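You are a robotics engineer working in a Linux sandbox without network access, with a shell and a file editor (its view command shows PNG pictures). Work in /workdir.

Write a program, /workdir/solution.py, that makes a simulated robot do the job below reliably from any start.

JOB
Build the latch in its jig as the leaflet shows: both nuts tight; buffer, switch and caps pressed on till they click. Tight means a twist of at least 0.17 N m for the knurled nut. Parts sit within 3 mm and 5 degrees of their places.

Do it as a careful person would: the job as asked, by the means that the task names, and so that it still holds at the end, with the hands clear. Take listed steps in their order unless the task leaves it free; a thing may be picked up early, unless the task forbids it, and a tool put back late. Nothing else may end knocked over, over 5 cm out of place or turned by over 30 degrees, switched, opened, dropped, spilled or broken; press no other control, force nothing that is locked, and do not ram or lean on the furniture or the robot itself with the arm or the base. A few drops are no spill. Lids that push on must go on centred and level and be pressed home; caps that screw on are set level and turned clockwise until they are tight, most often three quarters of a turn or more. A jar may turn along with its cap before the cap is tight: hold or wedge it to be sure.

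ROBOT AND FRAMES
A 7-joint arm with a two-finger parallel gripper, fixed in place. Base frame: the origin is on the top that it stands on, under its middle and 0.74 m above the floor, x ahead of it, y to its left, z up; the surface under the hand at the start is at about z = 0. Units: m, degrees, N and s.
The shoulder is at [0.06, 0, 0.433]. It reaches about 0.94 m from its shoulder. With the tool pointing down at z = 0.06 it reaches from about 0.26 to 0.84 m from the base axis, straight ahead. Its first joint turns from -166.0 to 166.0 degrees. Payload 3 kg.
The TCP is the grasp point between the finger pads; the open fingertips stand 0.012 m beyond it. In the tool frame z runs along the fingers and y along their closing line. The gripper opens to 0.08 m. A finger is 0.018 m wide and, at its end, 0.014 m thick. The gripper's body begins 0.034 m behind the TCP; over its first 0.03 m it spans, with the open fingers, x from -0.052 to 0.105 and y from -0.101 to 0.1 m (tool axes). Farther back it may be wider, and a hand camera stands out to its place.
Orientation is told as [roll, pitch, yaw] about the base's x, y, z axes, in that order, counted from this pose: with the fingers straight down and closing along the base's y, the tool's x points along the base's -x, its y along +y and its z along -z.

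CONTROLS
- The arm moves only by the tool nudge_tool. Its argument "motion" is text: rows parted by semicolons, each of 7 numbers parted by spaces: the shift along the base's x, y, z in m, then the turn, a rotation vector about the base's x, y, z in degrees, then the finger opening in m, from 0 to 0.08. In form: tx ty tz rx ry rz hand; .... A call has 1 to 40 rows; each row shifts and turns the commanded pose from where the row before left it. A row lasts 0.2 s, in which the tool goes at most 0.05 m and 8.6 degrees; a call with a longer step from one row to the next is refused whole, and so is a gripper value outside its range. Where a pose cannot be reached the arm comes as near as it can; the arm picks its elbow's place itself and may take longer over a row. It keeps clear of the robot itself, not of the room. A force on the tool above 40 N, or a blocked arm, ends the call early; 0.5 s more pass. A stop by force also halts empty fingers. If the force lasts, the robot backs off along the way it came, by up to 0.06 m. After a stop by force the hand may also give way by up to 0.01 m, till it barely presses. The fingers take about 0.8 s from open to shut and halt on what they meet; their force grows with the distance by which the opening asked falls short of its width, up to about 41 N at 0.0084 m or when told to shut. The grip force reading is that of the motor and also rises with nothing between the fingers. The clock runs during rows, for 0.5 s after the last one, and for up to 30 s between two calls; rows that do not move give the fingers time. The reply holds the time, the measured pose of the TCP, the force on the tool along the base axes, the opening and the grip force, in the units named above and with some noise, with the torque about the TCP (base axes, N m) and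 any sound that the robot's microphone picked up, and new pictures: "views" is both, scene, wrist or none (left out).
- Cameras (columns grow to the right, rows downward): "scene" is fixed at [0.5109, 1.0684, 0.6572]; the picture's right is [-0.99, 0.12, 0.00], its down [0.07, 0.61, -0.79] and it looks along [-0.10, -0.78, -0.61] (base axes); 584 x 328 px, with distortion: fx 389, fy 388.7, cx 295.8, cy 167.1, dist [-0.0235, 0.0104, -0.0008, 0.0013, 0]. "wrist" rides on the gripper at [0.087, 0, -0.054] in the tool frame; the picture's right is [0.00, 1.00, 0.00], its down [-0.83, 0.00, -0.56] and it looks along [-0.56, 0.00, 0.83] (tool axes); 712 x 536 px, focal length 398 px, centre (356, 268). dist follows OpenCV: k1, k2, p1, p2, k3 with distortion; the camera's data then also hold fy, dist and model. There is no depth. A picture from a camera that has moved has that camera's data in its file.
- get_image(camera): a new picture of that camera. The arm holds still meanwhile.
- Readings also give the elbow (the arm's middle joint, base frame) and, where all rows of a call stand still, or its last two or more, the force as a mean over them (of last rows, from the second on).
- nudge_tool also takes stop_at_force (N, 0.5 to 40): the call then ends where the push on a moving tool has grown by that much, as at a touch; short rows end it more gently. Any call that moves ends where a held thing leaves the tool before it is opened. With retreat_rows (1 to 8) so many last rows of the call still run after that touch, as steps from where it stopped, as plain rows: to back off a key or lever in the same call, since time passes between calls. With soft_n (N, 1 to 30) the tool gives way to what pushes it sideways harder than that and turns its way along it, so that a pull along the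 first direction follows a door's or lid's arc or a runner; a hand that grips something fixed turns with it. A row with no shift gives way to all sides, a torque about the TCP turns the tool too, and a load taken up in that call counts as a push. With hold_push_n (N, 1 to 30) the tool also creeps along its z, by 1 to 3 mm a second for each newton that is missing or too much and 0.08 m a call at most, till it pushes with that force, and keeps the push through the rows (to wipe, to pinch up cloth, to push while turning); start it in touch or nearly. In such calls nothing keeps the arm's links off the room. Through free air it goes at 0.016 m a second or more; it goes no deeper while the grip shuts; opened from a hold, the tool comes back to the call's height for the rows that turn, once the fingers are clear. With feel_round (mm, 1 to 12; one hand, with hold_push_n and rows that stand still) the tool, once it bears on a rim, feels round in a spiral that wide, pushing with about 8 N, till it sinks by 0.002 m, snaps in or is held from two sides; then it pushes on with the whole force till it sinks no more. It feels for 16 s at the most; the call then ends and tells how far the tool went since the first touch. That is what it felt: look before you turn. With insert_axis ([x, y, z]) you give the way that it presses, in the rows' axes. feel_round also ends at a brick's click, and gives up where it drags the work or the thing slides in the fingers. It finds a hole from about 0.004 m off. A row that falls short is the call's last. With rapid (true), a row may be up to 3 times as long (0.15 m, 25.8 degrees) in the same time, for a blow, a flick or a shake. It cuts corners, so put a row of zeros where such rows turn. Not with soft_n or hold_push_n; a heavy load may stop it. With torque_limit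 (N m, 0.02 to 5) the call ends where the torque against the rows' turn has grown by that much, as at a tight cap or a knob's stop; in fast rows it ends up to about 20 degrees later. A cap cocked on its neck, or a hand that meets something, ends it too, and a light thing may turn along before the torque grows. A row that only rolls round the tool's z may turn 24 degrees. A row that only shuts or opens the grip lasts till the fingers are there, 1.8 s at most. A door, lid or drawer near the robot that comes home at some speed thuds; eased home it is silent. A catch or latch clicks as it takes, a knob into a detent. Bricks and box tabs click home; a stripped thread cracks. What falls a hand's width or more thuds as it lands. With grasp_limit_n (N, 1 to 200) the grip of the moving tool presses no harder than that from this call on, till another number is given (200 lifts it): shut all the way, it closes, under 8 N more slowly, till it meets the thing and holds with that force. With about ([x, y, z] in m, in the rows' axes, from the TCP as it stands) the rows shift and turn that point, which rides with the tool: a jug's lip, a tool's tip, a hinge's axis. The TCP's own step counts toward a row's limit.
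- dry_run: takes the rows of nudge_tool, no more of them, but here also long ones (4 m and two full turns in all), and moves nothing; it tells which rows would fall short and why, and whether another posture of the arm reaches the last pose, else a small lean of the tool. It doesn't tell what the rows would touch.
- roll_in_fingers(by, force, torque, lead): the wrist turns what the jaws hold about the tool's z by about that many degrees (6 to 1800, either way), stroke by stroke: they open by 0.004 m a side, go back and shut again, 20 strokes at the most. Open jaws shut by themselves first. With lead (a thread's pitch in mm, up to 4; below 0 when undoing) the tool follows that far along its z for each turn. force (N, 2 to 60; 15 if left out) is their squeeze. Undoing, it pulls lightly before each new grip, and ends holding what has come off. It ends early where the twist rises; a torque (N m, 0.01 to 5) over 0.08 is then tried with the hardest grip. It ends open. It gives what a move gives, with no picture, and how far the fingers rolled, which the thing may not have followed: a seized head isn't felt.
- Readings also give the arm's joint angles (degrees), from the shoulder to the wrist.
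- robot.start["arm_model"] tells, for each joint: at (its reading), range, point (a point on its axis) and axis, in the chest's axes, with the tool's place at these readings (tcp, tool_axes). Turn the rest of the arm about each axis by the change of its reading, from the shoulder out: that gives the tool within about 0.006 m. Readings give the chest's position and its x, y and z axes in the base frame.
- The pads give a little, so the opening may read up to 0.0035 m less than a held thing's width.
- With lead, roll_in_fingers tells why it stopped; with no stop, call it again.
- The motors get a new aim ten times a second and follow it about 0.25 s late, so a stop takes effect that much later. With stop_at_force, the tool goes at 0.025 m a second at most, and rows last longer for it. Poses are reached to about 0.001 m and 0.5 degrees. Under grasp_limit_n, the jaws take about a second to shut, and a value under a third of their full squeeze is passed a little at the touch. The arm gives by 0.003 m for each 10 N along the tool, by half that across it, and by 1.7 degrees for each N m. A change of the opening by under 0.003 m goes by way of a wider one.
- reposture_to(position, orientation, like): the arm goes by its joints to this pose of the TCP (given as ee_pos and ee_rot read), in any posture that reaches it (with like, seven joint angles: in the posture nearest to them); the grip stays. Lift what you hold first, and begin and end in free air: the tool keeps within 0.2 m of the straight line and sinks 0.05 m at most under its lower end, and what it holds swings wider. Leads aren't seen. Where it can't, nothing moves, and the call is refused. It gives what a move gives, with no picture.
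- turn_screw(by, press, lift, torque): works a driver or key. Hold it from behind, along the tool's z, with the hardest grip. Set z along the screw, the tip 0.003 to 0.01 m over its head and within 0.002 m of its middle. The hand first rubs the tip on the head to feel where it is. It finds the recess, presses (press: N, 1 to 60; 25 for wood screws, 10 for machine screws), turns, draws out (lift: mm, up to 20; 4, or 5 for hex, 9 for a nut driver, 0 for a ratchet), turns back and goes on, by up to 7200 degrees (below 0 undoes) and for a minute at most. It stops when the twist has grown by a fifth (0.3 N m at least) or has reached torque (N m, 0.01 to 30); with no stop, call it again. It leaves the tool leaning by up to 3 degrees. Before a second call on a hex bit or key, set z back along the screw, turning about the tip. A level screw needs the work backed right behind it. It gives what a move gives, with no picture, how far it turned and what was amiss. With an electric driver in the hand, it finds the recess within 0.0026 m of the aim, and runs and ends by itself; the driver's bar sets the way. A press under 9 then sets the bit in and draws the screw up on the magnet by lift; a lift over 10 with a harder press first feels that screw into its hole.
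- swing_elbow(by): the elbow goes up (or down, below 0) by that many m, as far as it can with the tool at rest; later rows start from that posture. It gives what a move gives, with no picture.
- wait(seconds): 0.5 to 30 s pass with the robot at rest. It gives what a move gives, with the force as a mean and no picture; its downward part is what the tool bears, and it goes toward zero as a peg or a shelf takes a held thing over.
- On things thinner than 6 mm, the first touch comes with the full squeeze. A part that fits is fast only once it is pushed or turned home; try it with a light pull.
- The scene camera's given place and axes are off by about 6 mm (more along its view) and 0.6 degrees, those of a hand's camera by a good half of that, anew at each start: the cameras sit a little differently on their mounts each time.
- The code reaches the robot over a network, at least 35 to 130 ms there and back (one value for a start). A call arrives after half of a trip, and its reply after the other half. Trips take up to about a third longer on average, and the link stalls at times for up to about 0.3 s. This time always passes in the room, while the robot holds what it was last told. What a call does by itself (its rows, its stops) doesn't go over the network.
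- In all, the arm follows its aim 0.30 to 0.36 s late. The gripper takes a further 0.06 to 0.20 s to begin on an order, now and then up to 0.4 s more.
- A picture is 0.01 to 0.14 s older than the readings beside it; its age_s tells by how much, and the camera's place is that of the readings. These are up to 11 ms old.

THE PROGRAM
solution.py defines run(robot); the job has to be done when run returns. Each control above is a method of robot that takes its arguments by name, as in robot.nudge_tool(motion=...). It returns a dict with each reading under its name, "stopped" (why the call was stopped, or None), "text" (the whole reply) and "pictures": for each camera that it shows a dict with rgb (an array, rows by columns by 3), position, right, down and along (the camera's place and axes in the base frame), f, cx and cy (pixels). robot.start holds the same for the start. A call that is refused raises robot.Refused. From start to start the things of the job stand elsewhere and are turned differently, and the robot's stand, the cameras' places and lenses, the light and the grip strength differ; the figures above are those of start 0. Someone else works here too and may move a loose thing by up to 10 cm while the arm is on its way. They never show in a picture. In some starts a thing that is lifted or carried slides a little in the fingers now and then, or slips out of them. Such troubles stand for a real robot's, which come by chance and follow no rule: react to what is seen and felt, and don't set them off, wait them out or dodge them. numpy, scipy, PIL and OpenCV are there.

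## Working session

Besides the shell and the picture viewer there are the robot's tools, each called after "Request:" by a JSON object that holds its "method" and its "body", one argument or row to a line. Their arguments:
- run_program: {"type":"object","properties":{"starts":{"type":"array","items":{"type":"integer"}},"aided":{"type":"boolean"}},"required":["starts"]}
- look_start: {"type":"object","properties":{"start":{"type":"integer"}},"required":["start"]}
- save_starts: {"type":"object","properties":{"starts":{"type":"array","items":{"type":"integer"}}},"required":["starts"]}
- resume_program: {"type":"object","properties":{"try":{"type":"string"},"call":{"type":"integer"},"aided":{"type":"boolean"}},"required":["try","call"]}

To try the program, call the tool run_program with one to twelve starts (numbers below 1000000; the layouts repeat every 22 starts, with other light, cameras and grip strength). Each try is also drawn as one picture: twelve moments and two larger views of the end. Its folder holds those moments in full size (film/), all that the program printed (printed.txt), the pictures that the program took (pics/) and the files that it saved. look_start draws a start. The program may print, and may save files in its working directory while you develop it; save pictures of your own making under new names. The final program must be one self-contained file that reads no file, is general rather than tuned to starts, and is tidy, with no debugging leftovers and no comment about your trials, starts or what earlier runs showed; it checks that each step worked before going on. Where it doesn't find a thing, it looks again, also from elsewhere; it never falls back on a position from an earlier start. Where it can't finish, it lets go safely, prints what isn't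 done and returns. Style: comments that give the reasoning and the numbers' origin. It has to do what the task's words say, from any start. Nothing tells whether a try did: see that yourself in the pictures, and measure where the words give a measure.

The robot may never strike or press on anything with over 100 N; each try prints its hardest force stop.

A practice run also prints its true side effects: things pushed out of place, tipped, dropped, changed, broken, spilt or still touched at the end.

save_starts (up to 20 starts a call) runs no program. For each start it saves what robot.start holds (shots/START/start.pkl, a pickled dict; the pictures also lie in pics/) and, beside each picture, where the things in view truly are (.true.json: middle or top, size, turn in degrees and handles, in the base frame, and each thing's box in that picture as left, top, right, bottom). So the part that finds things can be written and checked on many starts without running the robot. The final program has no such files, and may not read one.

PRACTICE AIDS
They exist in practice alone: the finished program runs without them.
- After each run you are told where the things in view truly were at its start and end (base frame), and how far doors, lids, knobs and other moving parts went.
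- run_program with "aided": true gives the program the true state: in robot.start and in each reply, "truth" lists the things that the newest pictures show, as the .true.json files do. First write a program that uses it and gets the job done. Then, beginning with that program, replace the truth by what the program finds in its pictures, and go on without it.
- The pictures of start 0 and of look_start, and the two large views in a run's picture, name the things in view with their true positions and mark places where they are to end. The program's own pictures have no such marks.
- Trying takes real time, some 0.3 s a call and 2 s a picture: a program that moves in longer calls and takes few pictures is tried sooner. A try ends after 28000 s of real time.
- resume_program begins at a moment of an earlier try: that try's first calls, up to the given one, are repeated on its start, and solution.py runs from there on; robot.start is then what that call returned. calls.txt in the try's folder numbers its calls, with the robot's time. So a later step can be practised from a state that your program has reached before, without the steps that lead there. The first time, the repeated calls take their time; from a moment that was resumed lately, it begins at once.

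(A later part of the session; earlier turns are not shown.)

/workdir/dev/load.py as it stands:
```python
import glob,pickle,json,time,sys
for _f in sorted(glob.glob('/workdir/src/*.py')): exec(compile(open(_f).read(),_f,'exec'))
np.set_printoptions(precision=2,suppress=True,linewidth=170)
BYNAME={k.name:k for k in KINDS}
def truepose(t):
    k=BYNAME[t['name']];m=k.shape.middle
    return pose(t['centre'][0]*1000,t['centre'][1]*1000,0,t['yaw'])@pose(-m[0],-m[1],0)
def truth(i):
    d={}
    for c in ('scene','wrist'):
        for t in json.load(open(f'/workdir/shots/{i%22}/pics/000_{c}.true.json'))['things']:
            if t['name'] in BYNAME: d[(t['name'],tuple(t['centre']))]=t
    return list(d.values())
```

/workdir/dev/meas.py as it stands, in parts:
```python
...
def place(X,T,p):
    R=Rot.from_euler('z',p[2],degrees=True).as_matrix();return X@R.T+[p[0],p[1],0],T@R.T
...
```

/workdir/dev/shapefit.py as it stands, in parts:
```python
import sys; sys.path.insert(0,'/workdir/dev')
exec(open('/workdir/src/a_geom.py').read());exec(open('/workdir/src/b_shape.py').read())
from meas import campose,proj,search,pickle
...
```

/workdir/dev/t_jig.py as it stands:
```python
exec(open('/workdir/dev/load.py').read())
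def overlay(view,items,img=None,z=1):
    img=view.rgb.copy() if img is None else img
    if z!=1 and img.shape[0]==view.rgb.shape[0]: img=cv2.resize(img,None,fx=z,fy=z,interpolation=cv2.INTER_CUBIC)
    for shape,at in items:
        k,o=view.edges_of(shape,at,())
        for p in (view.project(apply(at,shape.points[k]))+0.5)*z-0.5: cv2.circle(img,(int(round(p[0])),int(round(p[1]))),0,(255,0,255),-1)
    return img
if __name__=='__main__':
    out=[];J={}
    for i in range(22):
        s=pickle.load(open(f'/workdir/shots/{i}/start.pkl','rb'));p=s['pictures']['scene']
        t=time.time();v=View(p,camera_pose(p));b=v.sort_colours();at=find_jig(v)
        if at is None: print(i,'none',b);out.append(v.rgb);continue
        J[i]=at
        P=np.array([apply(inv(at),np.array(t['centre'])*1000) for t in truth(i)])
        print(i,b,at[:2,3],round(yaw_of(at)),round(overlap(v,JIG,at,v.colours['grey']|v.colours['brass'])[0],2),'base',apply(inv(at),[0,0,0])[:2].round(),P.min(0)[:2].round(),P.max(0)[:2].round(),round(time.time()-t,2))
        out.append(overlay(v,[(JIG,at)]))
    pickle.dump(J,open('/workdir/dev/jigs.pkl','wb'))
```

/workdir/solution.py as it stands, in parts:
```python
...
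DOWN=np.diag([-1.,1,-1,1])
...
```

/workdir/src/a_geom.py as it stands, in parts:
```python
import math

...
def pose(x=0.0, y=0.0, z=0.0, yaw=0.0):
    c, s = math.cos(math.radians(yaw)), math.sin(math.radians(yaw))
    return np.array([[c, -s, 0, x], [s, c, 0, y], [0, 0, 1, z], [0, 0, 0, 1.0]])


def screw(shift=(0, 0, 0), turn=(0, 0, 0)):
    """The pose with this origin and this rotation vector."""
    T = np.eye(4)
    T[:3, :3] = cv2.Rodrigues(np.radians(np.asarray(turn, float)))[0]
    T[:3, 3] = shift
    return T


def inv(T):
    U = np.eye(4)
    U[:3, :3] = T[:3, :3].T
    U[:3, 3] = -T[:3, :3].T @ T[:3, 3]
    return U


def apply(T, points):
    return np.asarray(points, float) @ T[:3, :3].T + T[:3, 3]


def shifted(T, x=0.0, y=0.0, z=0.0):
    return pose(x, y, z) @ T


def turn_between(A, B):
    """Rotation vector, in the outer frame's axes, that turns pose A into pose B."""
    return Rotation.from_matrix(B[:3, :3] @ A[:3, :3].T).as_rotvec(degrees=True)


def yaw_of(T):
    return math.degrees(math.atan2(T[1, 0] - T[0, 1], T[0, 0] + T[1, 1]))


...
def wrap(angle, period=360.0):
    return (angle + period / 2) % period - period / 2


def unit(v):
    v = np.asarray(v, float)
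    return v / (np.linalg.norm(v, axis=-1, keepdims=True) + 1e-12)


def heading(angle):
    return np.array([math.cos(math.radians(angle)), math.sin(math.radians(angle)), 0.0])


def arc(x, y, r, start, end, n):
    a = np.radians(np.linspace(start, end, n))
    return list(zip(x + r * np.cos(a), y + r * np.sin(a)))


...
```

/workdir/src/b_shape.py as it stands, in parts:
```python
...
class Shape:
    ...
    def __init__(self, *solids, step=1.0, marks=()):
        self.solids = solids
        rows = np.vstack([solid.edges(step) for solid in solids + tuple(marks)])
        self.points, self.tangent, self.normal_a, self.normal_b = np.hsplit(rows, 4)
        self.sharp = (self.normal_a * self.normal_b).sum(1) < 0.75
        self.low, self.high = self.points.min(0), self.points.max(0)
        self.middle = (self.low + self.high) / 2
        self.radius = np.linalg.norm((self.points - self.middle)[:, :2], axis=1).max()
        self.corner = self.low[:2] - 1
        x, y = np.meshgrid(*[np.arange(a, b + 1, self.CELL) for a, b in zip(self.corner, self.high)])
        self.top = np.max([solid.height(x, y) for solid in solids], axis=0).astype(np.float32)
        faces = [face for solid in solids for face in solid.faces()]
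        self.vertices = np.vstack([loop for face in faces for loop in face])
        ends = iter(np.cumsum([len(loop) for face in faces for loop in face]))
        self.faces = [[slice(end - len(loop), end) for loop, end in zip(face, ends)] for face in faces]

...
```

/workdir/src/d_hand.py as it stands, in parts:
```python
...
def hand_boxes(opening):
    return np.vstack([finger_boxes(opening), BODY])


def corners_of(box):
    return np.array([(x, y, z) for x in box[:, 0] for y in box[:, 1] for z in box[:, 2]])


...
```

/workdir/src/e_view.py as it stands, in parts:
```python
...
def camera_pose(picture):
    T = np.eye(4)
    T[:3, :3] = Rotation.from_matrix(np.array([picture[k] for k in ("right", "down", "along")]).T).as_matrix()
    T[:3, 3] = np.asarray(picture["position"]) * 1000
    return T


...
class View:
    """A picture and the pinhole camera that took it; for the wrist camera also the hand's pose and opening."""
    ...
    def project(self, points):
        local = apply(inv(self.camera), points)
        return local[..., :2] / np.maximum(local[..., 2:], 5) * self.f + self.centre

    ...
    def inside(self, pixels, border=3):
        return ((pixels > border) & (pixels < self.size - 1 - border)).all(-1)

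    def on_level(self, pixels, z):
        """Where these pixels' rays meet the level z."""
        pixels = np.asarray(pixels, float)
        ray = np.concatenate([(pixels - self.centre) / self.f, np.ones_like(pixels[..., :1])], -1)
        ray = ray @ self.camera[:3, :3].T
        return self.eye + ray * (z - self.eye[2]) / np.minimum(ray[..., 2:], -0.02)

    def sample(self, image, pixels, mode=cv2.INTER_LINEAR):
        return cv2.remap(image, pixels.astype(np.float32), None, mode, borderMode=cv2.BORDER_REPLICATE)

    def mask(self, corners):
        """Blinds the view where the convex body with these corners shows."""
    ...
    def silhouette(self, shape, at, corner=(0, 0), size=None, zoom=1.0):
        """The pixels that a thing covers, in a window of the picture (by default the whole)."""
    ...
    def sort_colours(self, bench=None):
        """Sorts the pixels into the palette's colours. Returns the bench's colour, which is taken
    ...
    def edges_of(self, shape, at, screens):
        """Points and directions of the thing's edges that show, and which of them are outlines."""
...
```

```bash
cd /workdir; python3 - <<'EOF'
s=open('src/b_shape.py').read()
s=s.replace('''        faces = [face for solid''','''        # Points on the edges and the tops, to keep the hand away from.
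        tops = np.dstack([x, y, self.top])[::16, ::16].reshape(-1, 3)
        skin = np.vstack([self.points, tops[tops[:, 2] > 0]])
        self.skin = skin[np.unique(np.rint(skin / (1, 1, 3)), axis=0, return_index=True)[1]]
        faces = [face for solid''',1)
open('src/b_shape.py','w').write(s)
EOF
cat > src/f_find.py <<'EOF'
# ---------------------------------------------------------------------------------------------
# Finding things
# ---------------------------------------------------------------------------------------------

FLAT = (10, 10, 0, 0, 0, 20)        # slack of a thing that stands on the bench
RIM = 3.0                           # width of the band round a silhouette that should be of another colour


def window(image, corner, size):
    shift = np.array([[1, 0, -corner[0]], [0, 1, -corner[1]]], float)
    return cv2.warpAffine(image.astype(np.float32), shift, tuple(int(n) for n in size), flags=cv2.INTER_NEAREST)


def rim_of(body, width):
    return cv2.dilate(body, cv2.getStructuringElement(cv2.MORPH_ELLIPSE, (2 * width + 1,) * 2)) - body


def agreement(view, shape, at, colour):
    """The share of a thing's silhouette that has this colour less the share of the rim round it that
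    has it too, not counting blind pixels; and the share of the silhouette that is in sight."""
    width = max(2, round(RIM * view.scale(apply(at, shape.middle))))
    pixels = np.clip(view.project(apply(at, shape.vertices)), -view.size, 2 * view.size)
    corner = np.floor(pixels.min(0)).astype(int) - width - 1
    size = np.ceil(pixels.max(0)).astype(int) + width + 2 - corner
    body = view.silhouette(shape, at, corner, size)
    seen, colour = window(1 - view.blind, corner, size), window(colour, corner, size)
    inner, outer = body * seen, rim_of(body, width) * seen
    return ((colour * inner).sum() / max(inner.sum(), 1) - (colour * outer).sum() / max(outer.sum(), 1),
            inner.sum() / max(body.sum(), 1))


def find_jig(view):
    """The jig by its yellow label, or None. The label tells which side is the front."""
    best, best_score = None, 0.5
    _, labels = cv2.connectedComponents(view.colours["brass"].astype(np.uint8))
    for i in np.flatnonzero(np.bincount(labels.ravel())[1:] > 20) + 1:
        points = view.on_level(np.argwhere(labels == i)[:, ::-1], DECK)[:, :2]
        middle = points.mean(0)
        spread, axes = np.linalg.eigh(np.cov(points.T))
        width, length = np.sqrt(12 * np.abs(spread))
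        if not (60 < length < 120 and width < 35 and 250 < np.linalg.norm(middle) < 850):
            continue
        for way in (axes[:, 1], -axes[:, 1]):
            at = pose(*middle, 0, math.degrees(math.atan2(way[1], way[0]))) @ pose(0, -(LABEL[1] + LABEL[3]) / 2)
            scale = view.scale(at[:3, 3])
            at = Fit([view], JIG, at, FLAT, reaches=[max(2, round(r * scale)) for r in (10, 8, 5, 3, 2, 1)]).at
            score = agreement(view, JIG, at, view.colours["grey"] | view.colours["brass"])[0]
            if score > best_score:
                best, best_score = at, score
    return best


def find_leaflet(view, jig):
    """The leaflet behind the jig, or None: in a plan of the bench its lower edge is a line as long
    as the card, with pale paper behind it and bench before it and beyond its ends."""
    cell, half = 2.0, int(LEAFLET_WIDTH / 4)
    x, y = np.meshgrid(np.arange(-500, 500, cell), np.arange(60, 400, cell))
    paper = (view.light > 0.15) & ~view.colours["bench"]
    contrast = (paper.astype(np.float32) - view.colours["bench"]) * (view.blind == 0)
    pattern = -np.ones((6, 2 * half + 24), np.float32)
    pattern[3:, 12:-12] = 1
    best, best_score = None, 0.55
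    for yaw in np.arange(-24, 24.1, 1.0):
        frame = jig @ pose(yaw=yaw)
        pixels = view.project(apply(frame, np.dstack([x, y, 0 * x])))
        plan = view.sample(contrast, pixels) * view.inside(pixels)
        _, score, _, (i, j) = cv2.minMaxLoc(cv2.matchTemplate(plan.astype(np.float32), pattern, cv2.TM_CCORR))
        if score / pattern.size > best_score:
            best, best_score = frame @ pose(x[j, i] + (half + 11.5) * cell, y[j, i] + 2.5 * cell), score / pattern.size
    return best
EOF
cat > src/g_arm.py <<'EOF'
# ---------------------------------------------------------------------------------------------
# The arm
# ---------------------------------------------------------------------------------------------

SHOULDER = np.array([60.0, 0.0, 433.0])


class Trouble(Exception):
    """A step cannot be carried out as planned."""


def stance_of(tool):
    """A tool pose as the arm has it: reach and bearing from the shoulder, height, spin of the last
    joint, and the tilt about the radial and the tangential axis. A straight line between two
    stances goes round the base and never winds the last joint past its stops."""
    x, y = tool[:2, 3] - SHOULDER[:2]
    bearing = math.degrees(math.atan2(y, x))
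    upright = pose(yaw=-bearing) @ tool @ DOWN
    spin = wrap(yaw_of(upright) - 45) + 45
    return np.array([math.hypot(x, y), bearing, tool[2, 3], spin, *turn_between(pose(yaw=spin), upright)[:2]])


def tool_at(stance):
    reach, bearing, height, spin, *tilt = stance
    x, y, _ = SHOULDER + reach * heading(bearing)
    return pose(x, y, height, bearing) @ screw(turn=(*tilt, 0)) @ pose(yaw=spin) @ DOWN


def within_reach(tool):
    """Whether the arm gets there with its elbow up. The wrist's centre lies 207 mm behind the TCP
    and 88 mm towards the base; the last joint turns from -209 to 119 degrees; and near the base
    the sixth joint's stop makes the fingers point inward."""
    reach, bearing, _, spin, _, inward = stance_of(tool)
    across = unit(np.cross(tool[:3, 2], heading(bearing + 90)))
    wrist = tool[:3, 3] - 207 * tool[:3, 2] - 88 * across
    return 235 < np.linalg.norm(wrist - SHOULDER) < 714 and -106 < spin < 196 and inward > (260 - reach) / 5


def line(start, end, step=36.0, turn=7.5):
    """Poses from start (left out) to end, at most a row's length apart."""
    a, b = stance_of(start), stance_of(end)
    d = np.abs(b - a)
    length = np.linalg.norm([d[0], math.radians(d[1]) * max(a[0], b[0]), d[2]])
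    angle = math.hypot(b[1] + b[3] - a[1] - a[3], math.hypot(d[4], d[5]) + math.radians(d[1]) * np.abs([a[4:], b[4:]]).max())
    n = max(1, math.ceil(max(length / step, angle / turn)))
    return [tool_at(a + (b - a) * (i + 1) / n) for i in range(n)]


class Arm:
    """Moves the robot in absolute poses. Rows add to the pose last commanded, not to the one
    reached, so that pose (aim) is kept track of here."""

    def __init__(self, robot):
        self.robot, self.reply = robot, robot.start
        self.aim, self.opening = self.tool, WIDEST
        self.heard = ""
        # The camera's place on the hand as the robot gives it, and what has to be added to that.
        self.given_mount = inv(self.tool) @ camera_pose(robot.start["pictures"]["wrist"])
        self.mount_error = np.eye(4)

    @property
    def tool(self):
        T = np.eye(4)
        T[:3, :3] = Rotation.from_euler("xyz", self.reply["ee_rot"], degrees=True).as_matrix()
        return pose(*np.array(self.reply["ee_pos"]) * 1000) @ T @ DOWN

    @property
    def width(self):
        return self.reply["grip_width"] * 1000

    def motion(self, path, opening):
        rows = []
        for before, after in zip([self.aim] + path, path):
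            numbers = [*(after - before)[:3, 3] / 1000, *turn_between(before, after), opening / 1000]
            rows.append(" ".join(f"{n:.6f}" for n in numbers))
        return "; ".join(rows)

    def call(self, control, **arguments):
        self.reply = getattr(self.robot, control)(**arguments)
        return self.reply

    def follow(self, path, opening=None, look=False, **options):
        """Runs through these poses. Returns why the arm stopped early, or None."""
        self.opening = self.opening if opening is None else float(np.clip(opening, 0, WIDEST))
        # Two still rows let the arm, which lags by a third of a second, come to rest for the picture.
        path = list(path) + [path[-1]] * (2 if look else 0)
        for i in range(0, len(path), 40):
            part, views = path[i:i + 40], "wrist" if look and i + 40 >= len(path) else "none"
            self.call("nudge_tool", motion=self.motion(part, self.opening), views=views, **options)
            if self.reply["stopped"]:
                self.aim = self.tool
                return self.reply["stopped"]
            self.aim = part[-1]
        return None

    def can_follow(self, path):
        path = path[::-math.ceil(len(path) / 40)][::-1]
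        try:
            return "fall short" not in self.robot.dry_run(motion=self.motion(path, self.opening))["text"]
        except self.robot.Refused:
            return False

    def raise_elbow(self):
        """Turns of the hand let the elbow wander to the side, where the arm's reach is poorer."""
        if abs(self.reply["joint angles"][2]) > 30:
            self.call("swing_elbow", by=0.3)
            self.aim = self.tool

    def view(self):
        picture = (self.reply.get("pictures") or {}).get("wrist")
        if picture is None:
            picture = self.robot.get_image(camera="wrist")["pictures"]["wrist"]
        given = camera_pose(picture)
        return View(picture, given @ self.mount_error, given @ inv(self.given_mount), self.width)
EOF
cat > src/h_room.py <<'EOF'
# ---------------------------------------------------------------------------------------------
# What is where, and how to get past it
# ---------------------------------------------------------------------------------------------

# The robot stands on a plate that overhangs the bench (measured with the wrist camera).
STAND = np.array([(-200.0, -140.0, 75.0), (150.0, 210.0, 100.0)])
TRUNK = np.array([(*p, z) for p in arc(*SHOULDER[:2], 94, 0, 355, 60) for z in range(100, 440, 12)])
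# The part of the bench that is searched, in the jig's frame: about what the arm can reach of it.
FIELD = np.array([(-470.0, -330.0), (530.0, 290.0)])


def patch(corner, side_a, side_b, step):
    """Points all over a parallelogram."""
    a, b = (np.linspace(0, 1, int(np.linalg.norm(side) / step) + 2)[:, None] * side for side in (side_a, side_b))
    return (corner + a[:, None] + b).reshape(-1, 3)


def keep_off(points, margin):
    return np.c_[points, np.full(len(points), margin)]


def clearance(tool, opening, cloud, held=None):
    """The room left between the hand, with what it holds, and the bench or a cloud of points (x, y,
    z, margin to keep from it); below 0 they are too near. Capped at 20 mm."""
    bodies = [(tool, hand_boxes(opening))]
    if held is not None:
        bodies.append((tool @ held.at, np.array([(held.kind.shape.low, held.kind.shape.high)])))
    cloud = cloud[np.abs(cloud[:, :3] - tool[:3, 3] + 90 * tool[:3, 2]).max(1) < 260]
    room = 20.0
    for at, boxes in bodies:
        local = apply(inv(at), cloud[:, :3])
        for i, (low, high) in enumerate(boxes):
            lowest = at[2, 3] + np.minimum(at[2, :3] * low, at[2, :3] * high).sum()
            room = min(room, lowest - (1.0 if i < 2 else 4.0))      # only the pads may come near the bench
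            near = cloud[:, 2] + cloud[:, 3] + room > lowest
            if near.any():
                beyond = np.maximum(low - local[near], local[near] - high)
                gap = np.linalg.norm(np.maximum(beyond, 0), axis=1) + np.minimum(beyond.max(1), 0)
                room = min(room, (gap - cloud[near, 3]).min())
    return room


class Room:
    def __init__(self):
        self.jig = self.leaflet = None
        self.loose, self.fitted = [], []
        low, (x, y, z) = STAND[0], np.diag(STAND[1] - STAND[0])
        self.fixed = [keep_off(np.vstack([patch(low + z, x, y, 12), patch(low + x, y, z, 7), patch(low, x, z, 7),
                                          patch(low + y, x, z, 7)]), 5), keep_off(TRUNK, 10)]

    def leaflet_corners(self):
        lean = math.radians(LEAFLET_LEAN)
        section = [(0, 0), (LEAFLET_HEIGHT * math.sin(lean), LEAFLET_HEIGHT * math.cos(lean)), (LEAFLET_DEPTH, 0)]
        return apply(self.leaflet, [(x * LEAFLET_WIDTH / 2, y, z) for x in (-1, 1) for y, z in section])

    def add_leaflet(self, at):
        """The leaflet, and the wall that may rise right behind its prop."""
        self.leaflet = at
        foot, top, back, other_foot = self.leaflet_corners()[:4]
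        width = other_foot - foot
        card = np.vstack([patch(foot, width, top - foot, 10), patch(back, width, top - back, 20)])
        wall = patch(apply(self.jig, (-800, apply(inv(self.jig), back)[1], 0)), self.jig[:3, 0] * 1600, (0, 0, 700), 25)
        self.fixed += [keep_off(card, 10), keep_off(wall, 10)]

    def cloud(self, close_to=None):
        """Everything to keep off. The latch and the thing about to be gripped are known precisely,
        the other loose things less so."""
        parts = list(self.fixed)
        if self.jig is not None:
            parts.append(keep_off(apply(self.jig, JIG.skin), 0.3))
        for thing in self.fitted + self.loose:
            margin = 0.3 if thing is close_to or thing in self.fitted else 2.0
            parts.append(keep_off(apply(thing.at, thing.kind.shape.skin), margin))
        return np.vstack(parts)

    def routes(self, start, goal, opening, held=None):
        """Free ways between two poses, the shortest first: straight, by a greater height, and, next
        to the robot's stand, outward from it before going up."""
        cloud = self.cloud()
        ends = [(end[:3, 3], clearance(end, opening, cloud, held)) for end in (start, goal)]

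        def free(tool):
            needed = min([6] + [room - 0.5 + 0.05 * np.linalg.norm(tool[:3, 3] - place) for place, room in ends])
            return clearance(tool, opening, cloud, held) >= needed

        a, b = stance_of(start), stance_of(goal)
        for out in (0, 260, 330):
            if out and min(a[0], b[0]) >= out:
                continue
            for height in (0, 90, 120, 170, 230, 320):
                if 0 < height <= min(a[2], b[2]):
                    continue
                outside = [np.r_[max(s[0], out), s[1:]] for s in (a, b)]
                raised = [np.r_[s[:2], max(s[2], height), s[3:]] for s in outside]
                corners = [tool_at(s) for s in (a, outside[0], raised[0], raised[1], outside[1], b)]
                legs = [pair for pair in zip(corners, corners[1:]) if not np.allclose(*pair, atol=1e-3)]
                if all(free(tool) for leg in legs for tool in line(*leg, 14, 6)):
                    # A still row at each corner keeps the lagging arm from cutting it.
                    yield [tool for leg in legs for tool in line(*leg) + [leg[1]]][:-1] or [goal]

    def hide_from(self, view):
        """Blinds a view to all that is not open bench."""
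        view.mask(corners_of(STAND))
        view.mask(TRUNK[::7])
        if self.leaflet is not None:
            view.mask(self.leaflet_corners())
        view.mask(apply(self.jig, corners_of(np.array([JIG.low - (2, 2, 0), (*JIG.high[:2] + 2, DECK + 2)]))))
        for shape, at in [(JIG, self.jig)] + [(thing.kind.shape, thing.at) for thing in self.fitted]:
            view.mask(apply(at, shape.vertices[::5]))
        rows, columns = np.mgrid[:view.size[1]:4, :view.size[0]:4]
        spots = apply(inv(self.jig), view.on_level(np.dstack([columns, rows]), 10))[..., :2]
        beyond = ((spots < FIELD[0]) | (spots > FIELD[1])).any(2)
        view.blind |= cv2.resize(beyond.astype(np.uint8), tuple(view.size), interpolation=cv2.INTER_NEAREST)
EOF
cat > src/i_look.py <<'EOF'
# ---------------------------------------------------------------------------------------------
# Getting to know the bench
# ---------------------------------------------------------------------------------------------

OVERHEAD = 300.0        # with the TCP this high the fingers pass over the leaflet


class Scout:
    """Moves the hand about the room and keeps what it sees there up to date."""

    def __init__(self, robot):
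        self.robot, self.arm, self.room = robot, Arm(robot), Room()
        self.held = None            # the thing in the fingers, with its pose in the tool frame
        self.bench_colour = None

    def travel(self, goal, opening=None, look=True, then=()):
        """Goes to a pose through free air, if there is a way and the arm can go on from there
        through the poses `then`. Returns whether it did."""
        arm = self.arm
        span = arm.width if self.held else max(arm.width, opening or 0)
        for path in itertools.islice(self.room.routes(arm.aim, goal, span, self.held), 3):
            if arm.can_follow(path + list(then)):
                stopped = arm.follow(path, opening, look)
                if stopped and not self.held:
                    raise Trouble(f"the arm was stopped on its way: {stopped}")
                if np.linalg.norm((arm.tool - arm.aim)[:3, 3]) > 2:
                    arm.aim = arm.tool
                    arm.follow(line(arm.aim, goal), look=look)
                return not stopped
        return False

    def look(self):
        view = self.arm.view()
        self.bench_colour = view.sort_colours(self.bench_colour)
        return view

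    def facing(self, spot, distance, yaw, pitch=0.0):
        """The tool pose that has this spot in the middle of the wrist picture."""
        tool = pose(yaw=yaw) @ screw(turn=(0, pitch, 0)) @ DOWN
        return shifted(tool, *(spot - apply(tool @ self.arm.given_mount, (0, 0, distance))))

    def find_jig(self):
        """First with the scene camera; if the label does not show there, from above with the wrist camera."""
        arm = self.arm
        picture = self.robot.start["pictures"]["scene"]
        arm.follow(line(arm.aim, shifted(arm.aim, z=max(0, OVERHEAD - arm.aim[2, 3]))), WIDEST)
        for bearing in (None, 30, -15, 75, -60):
            views = []
            if bearing is not None and self.travel(tool_at((340, bearing, OVERHEAD + 60, 0, 0, 0))):
                views.append(self.look())
                picture = self.robot.get_image(camera="scene")["pictures"]["scene"]
            views.append(View(picture, camera_pose(picture)))
            views[-1].sort_colours()
            for view in views:
                self.room.jig = find_jig(view)
                if self.room.jig is not None:
                    return
        raise Trouble("the jig was not found")

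    def find_leaflet(self):
        """Looks from above the jig towards its back, which also gives a better place for the jig."""
        room = self.room
        for x, y, turn in ((0, 20, 90), (60, -40, 100), (-60, -40, 80), (0, -120, 60), (0, -120, 120), (0, -60, -90)):
            tool = room.jig @ pose(x, y, OVERHEAD, turn) @ DOWN
            if within_reach(tool) and self.travel(tool):
                view = self.look()
                jig = find_jig(view)
                room.jig = room.jig if jig is None else jig
                leaflet = find_leaflet(view, room.jig)
                if leaflet is not None and jig is not None:
                    return room.add_leaflet(leaflet)
        raise Trouble("the leaflet and the jig were not found from above")

    def calibrate(self):
        """The camera is not quite where the robot says. Pictures of the jig from all sides and at
        several tilts give both the camera's true place on the hand and the jig's place."""
        room, views = self.room, []
        spot = apply(room.jig, (0, -10, DECK))
        bearing = stance_of(room.jig @ DOWN)[1]
        stances = [(-75, 0, 190), (-10, 25, 175), (50, -12, 180), (110, 20, 170), (170, 0, 190)]
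        if stance_of(self.arm.aim)[3] > 45:
            stances.reverse()
        for spin, pitch, distance in stances:
            for tilt in (pitch, 0):
                tool = self.facing(spot, distance, bearing + spin, tilt)
                if within_reach(tool) and clearance(tool, WIDEST, room.cloud()) > 10 and tool[2, 3] > 70 and self.travel(tool):
                    views.append(self.look())
                    break
        fit = Fit(views, JIG, room.jig, (10, 10, 0.3, 0, 0, 5), reaches=(20, 14, 9, 6, 4, 3, 2, 2),
                  mount_slack=(5, 5, 5, 0.6, 0.6, 0.6))
        if len(views) < 3 or fit.support < 0.5:
            raise Trouble("the camera could not be calibrated on the jig")
        room.jig, self.arm.mount_error = fit.at, self.arm.mount_error @ fit.mount
        return views

    def sights(self, view, spots):
        """Which of these spots on the bench a view shows well enough to tell the parts apart."""
        pixels = view.project(spots)
        near = apply(inv(view.camera), spots)[:, 2] < view.f / 0.95
        steep = unit(view.eye - spots)[:, 2] > 0.55
        return view.inside(pixels, 25) & near & steep
EOF
sed -i 's/^import math$/import itertools\nimport math/' src/a_geom.py
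cat > dev/rec.py <<'EOF'


# ---- development only ----
import pickle, time, traceback, zlib, base64
np.set_printoptions(precision=2, suppress=True, linewidth=170)
class Rec:
    def __init__(s, robot):
        s._r = robot; s.start = robot.start; s.Refused = robot.Refused; s.n = 0
        s._f = open('rec.pkl', 'wb'); s._dump(('start', {}, robot.start))
    def _dump(s, x):
        name, kw, r = x
        if isinstance(r, dict) and r.get('pictures'):
            r = dict(r); r['pictures'] = {c: {**p, 'rgb': cv2.imencode('.png', np.ascontiguousarray(p['rgb']))[1]} for c, p in r['pictures'].items()}
        pickle.dump((name, kw, r), s._f); s._f.flush()
    def __getattr__(s, name):
        f = getattr(s._r, name)
        def g(**kw):
            s.n += 1
            try: r = f(**kw)
            except s.Refused as e:
                s._dump((name, kw, 'REFUSED ' + str(e))); log('refused', name, e); raise
            s._dump((name, kw, r)); return r
        return g
_LOG = None; REC = None
def log(*a):
    global _LOG
    if _LOG is None: _LOG = open('log.txt', 'w')
    print(f'[{REC.n if REC else 0}]', *a, file=_LOG, flush=True)
EOF
cat > dev/main_survey.py <<'EOF'
def run(robot):
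    global REC
    REC = robot = Rec(robot)
    s = Scout(robot); t=time.time()
    s.find_jig(); j0=s.room.jig
    s.find_leaflet(); L=inv(s.room.jig)@s.room.leaflet
    views=s.calibrate()
    m=s.arm.mount_error
    print('jig',s.room.jig[:3,3],round(yaw_of(s.room.jig),2),'leaflet',L[:2,3],round(yaw_of(L)),'mount',m[:3,3],turn_between(np.eye(4),m),len(views),s.arm.reply['joint angles'])
    n0=len(views)
    for x,y,turn in ((-200,-60,180),(-200,-120,130),(150,-60,-30),(200,-20,40),(0,-150,-90),(250,-100,0)):
        for dt in (0,40,-40):
            tool=s.room.jig@pose(x,y,200,turn+dt)@DOWN
            if within_reach(tool) and clearance(tool,80,s.room.cloud())>8 and s.travel(tool):
                views.append(s.look()); log(s.arm.reply['joint angles'],s.arm.reply['elbow']); 
                q=s.arm.reply['joint angles'][2]
                s.arm.raise_elbow()
                if abs(q)>30: log('raised',s.arm.reply['text'])
                break
    pickle.dump(dict(jig=s.room.jig,leaflet=s.room.leaflet,mount=m,n0=n0,bench=s.bench_colour,views=[(cv2.imencode('.png',v.rgb)[1],v.camera,v.tool,v.opening) for v in views]),open('survey.pkl','wb'))
    print(len(views),s.arm.reply['time'],round(time.time()-t))
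EOF
cat > build.sh <<'EOF'
#!/bin/bash
# build.sh [dev files...]
cd /workdir
python3 - "$@" <<'PY'
import glob,sys
parts=[open(f).read().strip('\n') for f in sorted(glob.glob('src/*.py'))+sys.argv[1:]]
open('solution.py','w').write('\n\n\n'.join(parts)+'\n')
PY
python3 -m py_compile solution.py && wc -l solution.py
EOF
chmod +x build.sh; ./build.sh dev/rec.py dev/main_survey.py; python3 dev/t_jig.py | awk '{print $1,$8,$9,$10}' | tr '\n' ';'; grep -n "dry_run" -r runs/007_start8/calls.txt | head -3; python3 - <<'EOF'
exec(open('/workdir/dev/load.py').read())
for k in KINDS: print(k.name,len(k.shape.skin),len(k.shape.points),len(k.shape.faces))
print(len(JIG.skin))
for r,z,p in [(180,14,30),(180,14,20),(220,14,20),(300,14,0),(330,14,0),(800,14,0),(830,14,0),(860,14,-10),(900,14,-30),(880,14,-25)]:
    T=pose(r,0,z)@screw(turn=(0,p,0))@DOWN;print(r,p,stance_of(T),within_reach(T))
R=Room();T=tool_at((400,20,200,30,5,10));print(stance_of(T))
t=time.time();p=next(R.routes(T,tool_at((130,0,40,0,0,40)),30));print(len(p),time.time()-t)
EOF
```

```text
1006 solution.py
back plate 2675 5490 419
sensor switch 178 296 5
rubber buffer 284 931 48
flanged bush 420 1379 96
forked claw 527 574 45
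pawl 524 1166 91
coil spring 306 732 48
spacer sleeve 364 1196 48
cover plate 1470 1098 155
knurled nut 441 1020 80
release lever 524 594 76
push cap 335 918 48
3292
180 30 [120.   0.  14.   0.   0.  30.] True
180 20 [120.   0.  14.   0.   0.  20.] False
220 20 [160.   0.  14.   0.   0.  20.] True
300 0 [240.   0.  14.   0.   0.   0.] False
330 0 [270.   0.  14.   0.   0.   0.] True
800 0 [740.   0.  14.   0.   0.   0.] True
830 0 [770.   0.  14.   0.   0.   0.] False
860 -10 [800.   0.  14.   0.   0. -10.] False
900 -30 [840.   0.  14.   0.   0. -30.] False
880 -25 [820.   0.  14.   0.   0. -25.] True
[400.  20. 200.  30.   5.  10.]
10 0.03202080726623535Traceback (most recent call last):
  File "/workdir/dev/t_jig.py", line 17, in <module>
    print(i,b,at[:2,3],round(yaw_of(at)),round(overlap(v,JIG,at,v.colours['grey']|v.colours['brass'])[0],2),'base',apply(inv(at),[0,0,0])[:2].round(),P.min(0)[:2].round(),P.max(0)[:2].round(),round(time.time()-t,2))
                                               ^^^^^^^
NameError: name 'overlap' is not defined. Did you mean: 'overlay'?
```

Request:
{"method": "run_program", "body": {
  "starts": [0,5]
}}

```text
start 0: the program ran to its end; ended at 40 s after 23 calls; force stops 0; side effects: none; picture: runs/010_start0/film.png
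truly, at the start (base frame, m): back plate middle [0.457, 0.548, 0.019], turned -99.0 degrees; forked claw middle [0.63, 0.275, 0.005], turned 109.0 degrees; pawl middle [0.362, 0.32, 0.014], turned 72.0 degrees; flanged bush middle [0.711, 0.427, 0.01], turned 153.0 degrees; coil spring middle [0.399, 0.403, 0.004], turned 165.0 degrees; spacer sleeve middle [0.346, 0.387, 0.01], turned 52.0 degrees; flanged bush middle [0.495, 0.191, 0.01], turned -69.0 degrees; coil spring middle [0.255, 0.319, 0.004], turned 179.0 degrees; spacer sleeve middle [0.654, 0.429, 0.01], turned 69.0 degrees; cover plate middle [0.259, 0.149, 0.01], turned -121.0 degrees; release lever middle [0.263, -0.15, 0.011], turned 120.0 degrees; rubber buffer middle [0.607, 0.53, 0.008], turned 52.0 degrees; sensor switch middle [0.405, 0.137, 0.008], turned -166.0 degrees; knurled nut middle [0.442, 0.086, 0.008], turned -173.0 degrees; push cap middle [0.559, 0.445, 0.007], turned -55.0 degrees; knurled nut middle [0.388, 0.001, 0.008], turned -128.0 degrees
truly, at the end (base frame, m): back plate middle [0.457, 0.548, 0.019], turned -99.0 degrees; forked claw middle [0.63, 0.275, 0.005], turned 109.0 degrees; pawl middle [0.362, 0.32, 0.014], turned 72.0 degrees; flanged bush middle [0.711, 0.427, 0.01], turned 153.0 degrees; coil spring middle [0.399, 0.403, 0.004], turned 165.0 degrees; spacer sleeve middle [0.346, 0.387, 0.01], turned 52.0 degrees; flanged bush middle [0.495, 0.191, 0.01], turned -69.0 degrees; coil spring middle [0.255, 0.319, 0.004], turned 179.0 degrees; spacer sleeve middle [0.654, 0.429, 0.01], turned 69.0 degrees; cover plate middle [0.259, 0.149, 0.01], turned -121.0 degrees; rubber buffer middle [0.607, 0.53, 0.008], turned 52.0 degrees; sensor switch middle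 [0.405, 0.137, 0.008], turned -166.0 degrees; knurled nut middle [0.442, 0.086, 0.008], turned -173.0 degrees; push cap middle [0.559, 0.445, 0.007], turned -55.0 degrees; push cap middle [0.333, 0.474, 0.007], turned -152.0 degrees
jig [480.8  296.58   0.51] -134.5 leaflet [ 41.23 224.48] 12 mount [ 2.78  0.77 -1.19] [ 0.01  0.3  -0.46] 5 [-12.7, 43.8, 44.0, 124.6, -56.8, 35.0, -131.4]
9 40.1 46

start 5: the program ran to its end; ended at 41 s after 25 calls; force stops 0; side effects: none; picture: runs/010_start5/film.png
truly, at the start (base frame, m): back plate middle [0.352, -0.227, 0.019], turned 117.0 degrees; forked claw middle [0.477, -0.365, 0.005], turned -111.0 degrees; pawl middle [0.83, -0.226, 0.014], turned -124.0 degrees; flanged bush middle [0.301, -0.008, 0.01], turned 87.0 degrees; coil spring middle [0.708, -0.06, 0.004], turned 34.0 degrees; spacer sleeve middle [0.324, -0.084, 0.01], turned 64.0 degrees; flanged bush middle [0.61, -0.034, 0.01], turned 109.0 degrees; coil spring middle [0.575, -0.33, 0.004], turned -48.0 degrees; spacer sleeve middle [0.354, 0.03, 0.01], turned -180.0 degrees; cover plate middle [0.665, -0.247, 0.01], turned -109.0 degrees; release lever middle [0.673, -0.466, 0.011], turned 117.0 degrees; rubber buffer middle [0.393, 0.014, 0.008], turned 173.0 degrees; sensor switch middle [0.392, 0.145, 0.008], turned 34.0 degrees; knurled nut middle [0.815, -0.364, 0.008], turned 132.0 degrees; push cap middle [0.382, -0.134, 0.007], turned 45.0 degrees; knurled nut middle [0.791, -0.288, 0.008], turned 42.0 degrees
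truly, at the end (base frame, m): back plate middle [0.352, -0.227, 0.019], turned 117.0 degrees; forked claw middle [0.477, -0.365, 0.005], turned -111.0 degrees; pawl middle [0.83, -0.226, 0.014], turned -124.0 degrees; flanged bush middle [0.301, -0.008, 0.01], turned 87.0 degrees; coil spring middle [0.708, -0.06, 0.004], turned 34.0 degrees; spacer sleeve middle [0.324, -0.084, 0.01], turned 64.0 degrees; flanged bush middle [0.61, -0.034, 0.01], turned 109.0 degrees; coil spring middle [0.575, -0.33, 0.004], turned -48.0 degrees; spacer sleeve middle [0.354, 0.03, 0.01], turned -180.0 degrees; cover plate middle [0.665, -0.247, 0.01], turned -109.0 degrees; release lever middle [0.673, -0.466, 0.011], turned 117.0 degrees; rubber buffer middle [0.393, 0.014, 0.008], turned 173.0 degrees; sensor switch middle [0.392, 0.145, 0.008], turned 34.0 degrees; knurled nut middle [0.815, -0.364, 0.008], turned 132.0 degrees; push cap middle [0.382, -0.134, 0.007], turned 45.0 degrees; knurled nut middle [0.791, -0.288, 0.008], turned 42.0 degrees
jig [ 516.08 -120.21    0.75] -44.79 leaflet [ 25. 217.] 0 mount [ 0.12  1.02 -8.89] [-0.13 -0.08 -0.35] 5 [8.4, 26.6, -16.6, 140.6, 28.2, 15.6, 55.6]
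9 41.3 49
```

```bash
cd /workdir; cat > dev/util.py <<'EOF'
exec(open('/workdir/dev/load.py').read())
def overlay(view,items,img=None,z=1,screens=(),col=(255,0,255)):
    img=view.rgb.copy() if img is None else img
    if z!=1 and img.shape[0]==view.rgb.shape[0]: img=cv2.resize(img,None,fx=z,fy=z,interpolation=cv2.INTER_CUBIC)
    for shape,at in items:
        k,o=view.edges_of(shape,at,screens)
        if len(k):
          for p in (view.project(apply(at,shape.points[k]))+0.5)*z-0.5: cv2.circle(img,(int(round(p[0])),int(round(p[1]))),0,col,-1)
    return img
def mkview(v):
    rgb=cv2.imdecode(v[0],1);return View(dict(rgb=rgb,f=398.1,cx=356.,cy=268.),v[1].copy(),v[2],v[3])
def survey(path):
    d=pickle.load(open(path+'/survey.pkl','rb'));d['views']=[mkview(v) for v in d['views']];return d
def save(name,ims,cols=2):
    ims=list(ims);h=max(i.shape[0] for i in ims);w=max(i.shape[1] for i in ims)
    ims=[cv2.copyMakeBorder(i,0,h-i.shape[0],0,w-i.shape[1],cv2.BORDER_CONSTANT) for i in ims]
    while len(ims)%cols: ims.append(ims[0]*0)
    cv2.imwrite(name,np.vstack([np.hstack(ims[r:r+cols]) for r in range(0,len(ims),cols)])[...,::-1])
def records(path):
    out=[]
    with open(path+'/rec.pkl','rb') as f:
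        while True:
            try: n,kw,r=pickle.load(f)
            except EOFError: return out
            if isinstance(r,dict) and r.get('pictures'):
                for p in r['pictures'].values(): p['rgb']=cv2.imdecode(p['rgb'],1)
            out.append((n,kw,r))
EOF
cat runs/010_start0/log.txt; python3 - <<'EOF'
exec(open('/workdir/dev/util.py').read())
d=survey('runs/010_start0');e=survey('runs/010_start5')
save('/tmp/c1.png',[overlay(v,[(JIG,d['jig'])]) for v in d['views'][:3]]+[overlay(v,[(JIG,e['jig'])]) for v in e['views'][:3]],3)
EOF
```

```text
[15] [25.2, 46.5, 21.9, 87.5, -20.7, 49.9, 8.7] [0.3013, 0.148, 0.5952]
[17] [37.1, 44.8, 13.0, 88.0, -12.2, 48.4, 58.9] [0.2702, 0.1844, 0.6012]
[19] [-55.9, 8.5, 89.6, 162.5, -26.7, 19.1, -136.3] [0.1559, 0.0071, 0.7451]
[20] raised time: 36.1
ee_pos: [0.3338, 0.2325, 0.2009]
ee_rot: [-0.1, 0.2, -164.7]
force: [-0.2, -0.2, 0.3]
wrist_torque: [-0.03, -0.01, -0.02]
grip_width: 0.0799
grasp_force: 0.0
joint angles: [-55.9, 8.5, 89.5, 162.5, -26.7, 19.1, -136.2]
elbow: [0.1559, 0.0071, 0.7451]
out of reach, approached as far as the arm can: row 1
chest position: [-0.0002, 0.0001, 0.4329]
chest axes: [[1.0, 0.0, 0.0], [0.0, 1.0, 0.0], [0.0, 0.0, 1.0]]
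[22] [7.5, 23.7, 41.8, 134.1, -30.8, 31.6, -62.0] [0.2392, 0.0772, 0.6994]
[23] raised time: 40.1
ee_pos: [0.3732, 0.4014, 0.2009]
ee_rot: [0.1, -0.2, 135.7]
force: [-0.4, 1.0, 0.0]
wrist_torque: [0.02, -0.01, -0.05]
grip_width: 0.0799
grasp_force: 0.0
joint angles: [15.9, 20.9, 33.8, 134.7, -23.2, 29.8, -67.3]
elbow: [0.2193, 0.0939, 0.7024]
out of reach, approached as far as the arm can: row 1
chest position: [-0.0002, 0.0001, 0.4329]
chest axes: [[1.0, 0.0, 0.0], [0.0, 1.0, 0.0], [0.0, 0.0, 1.0]]
```

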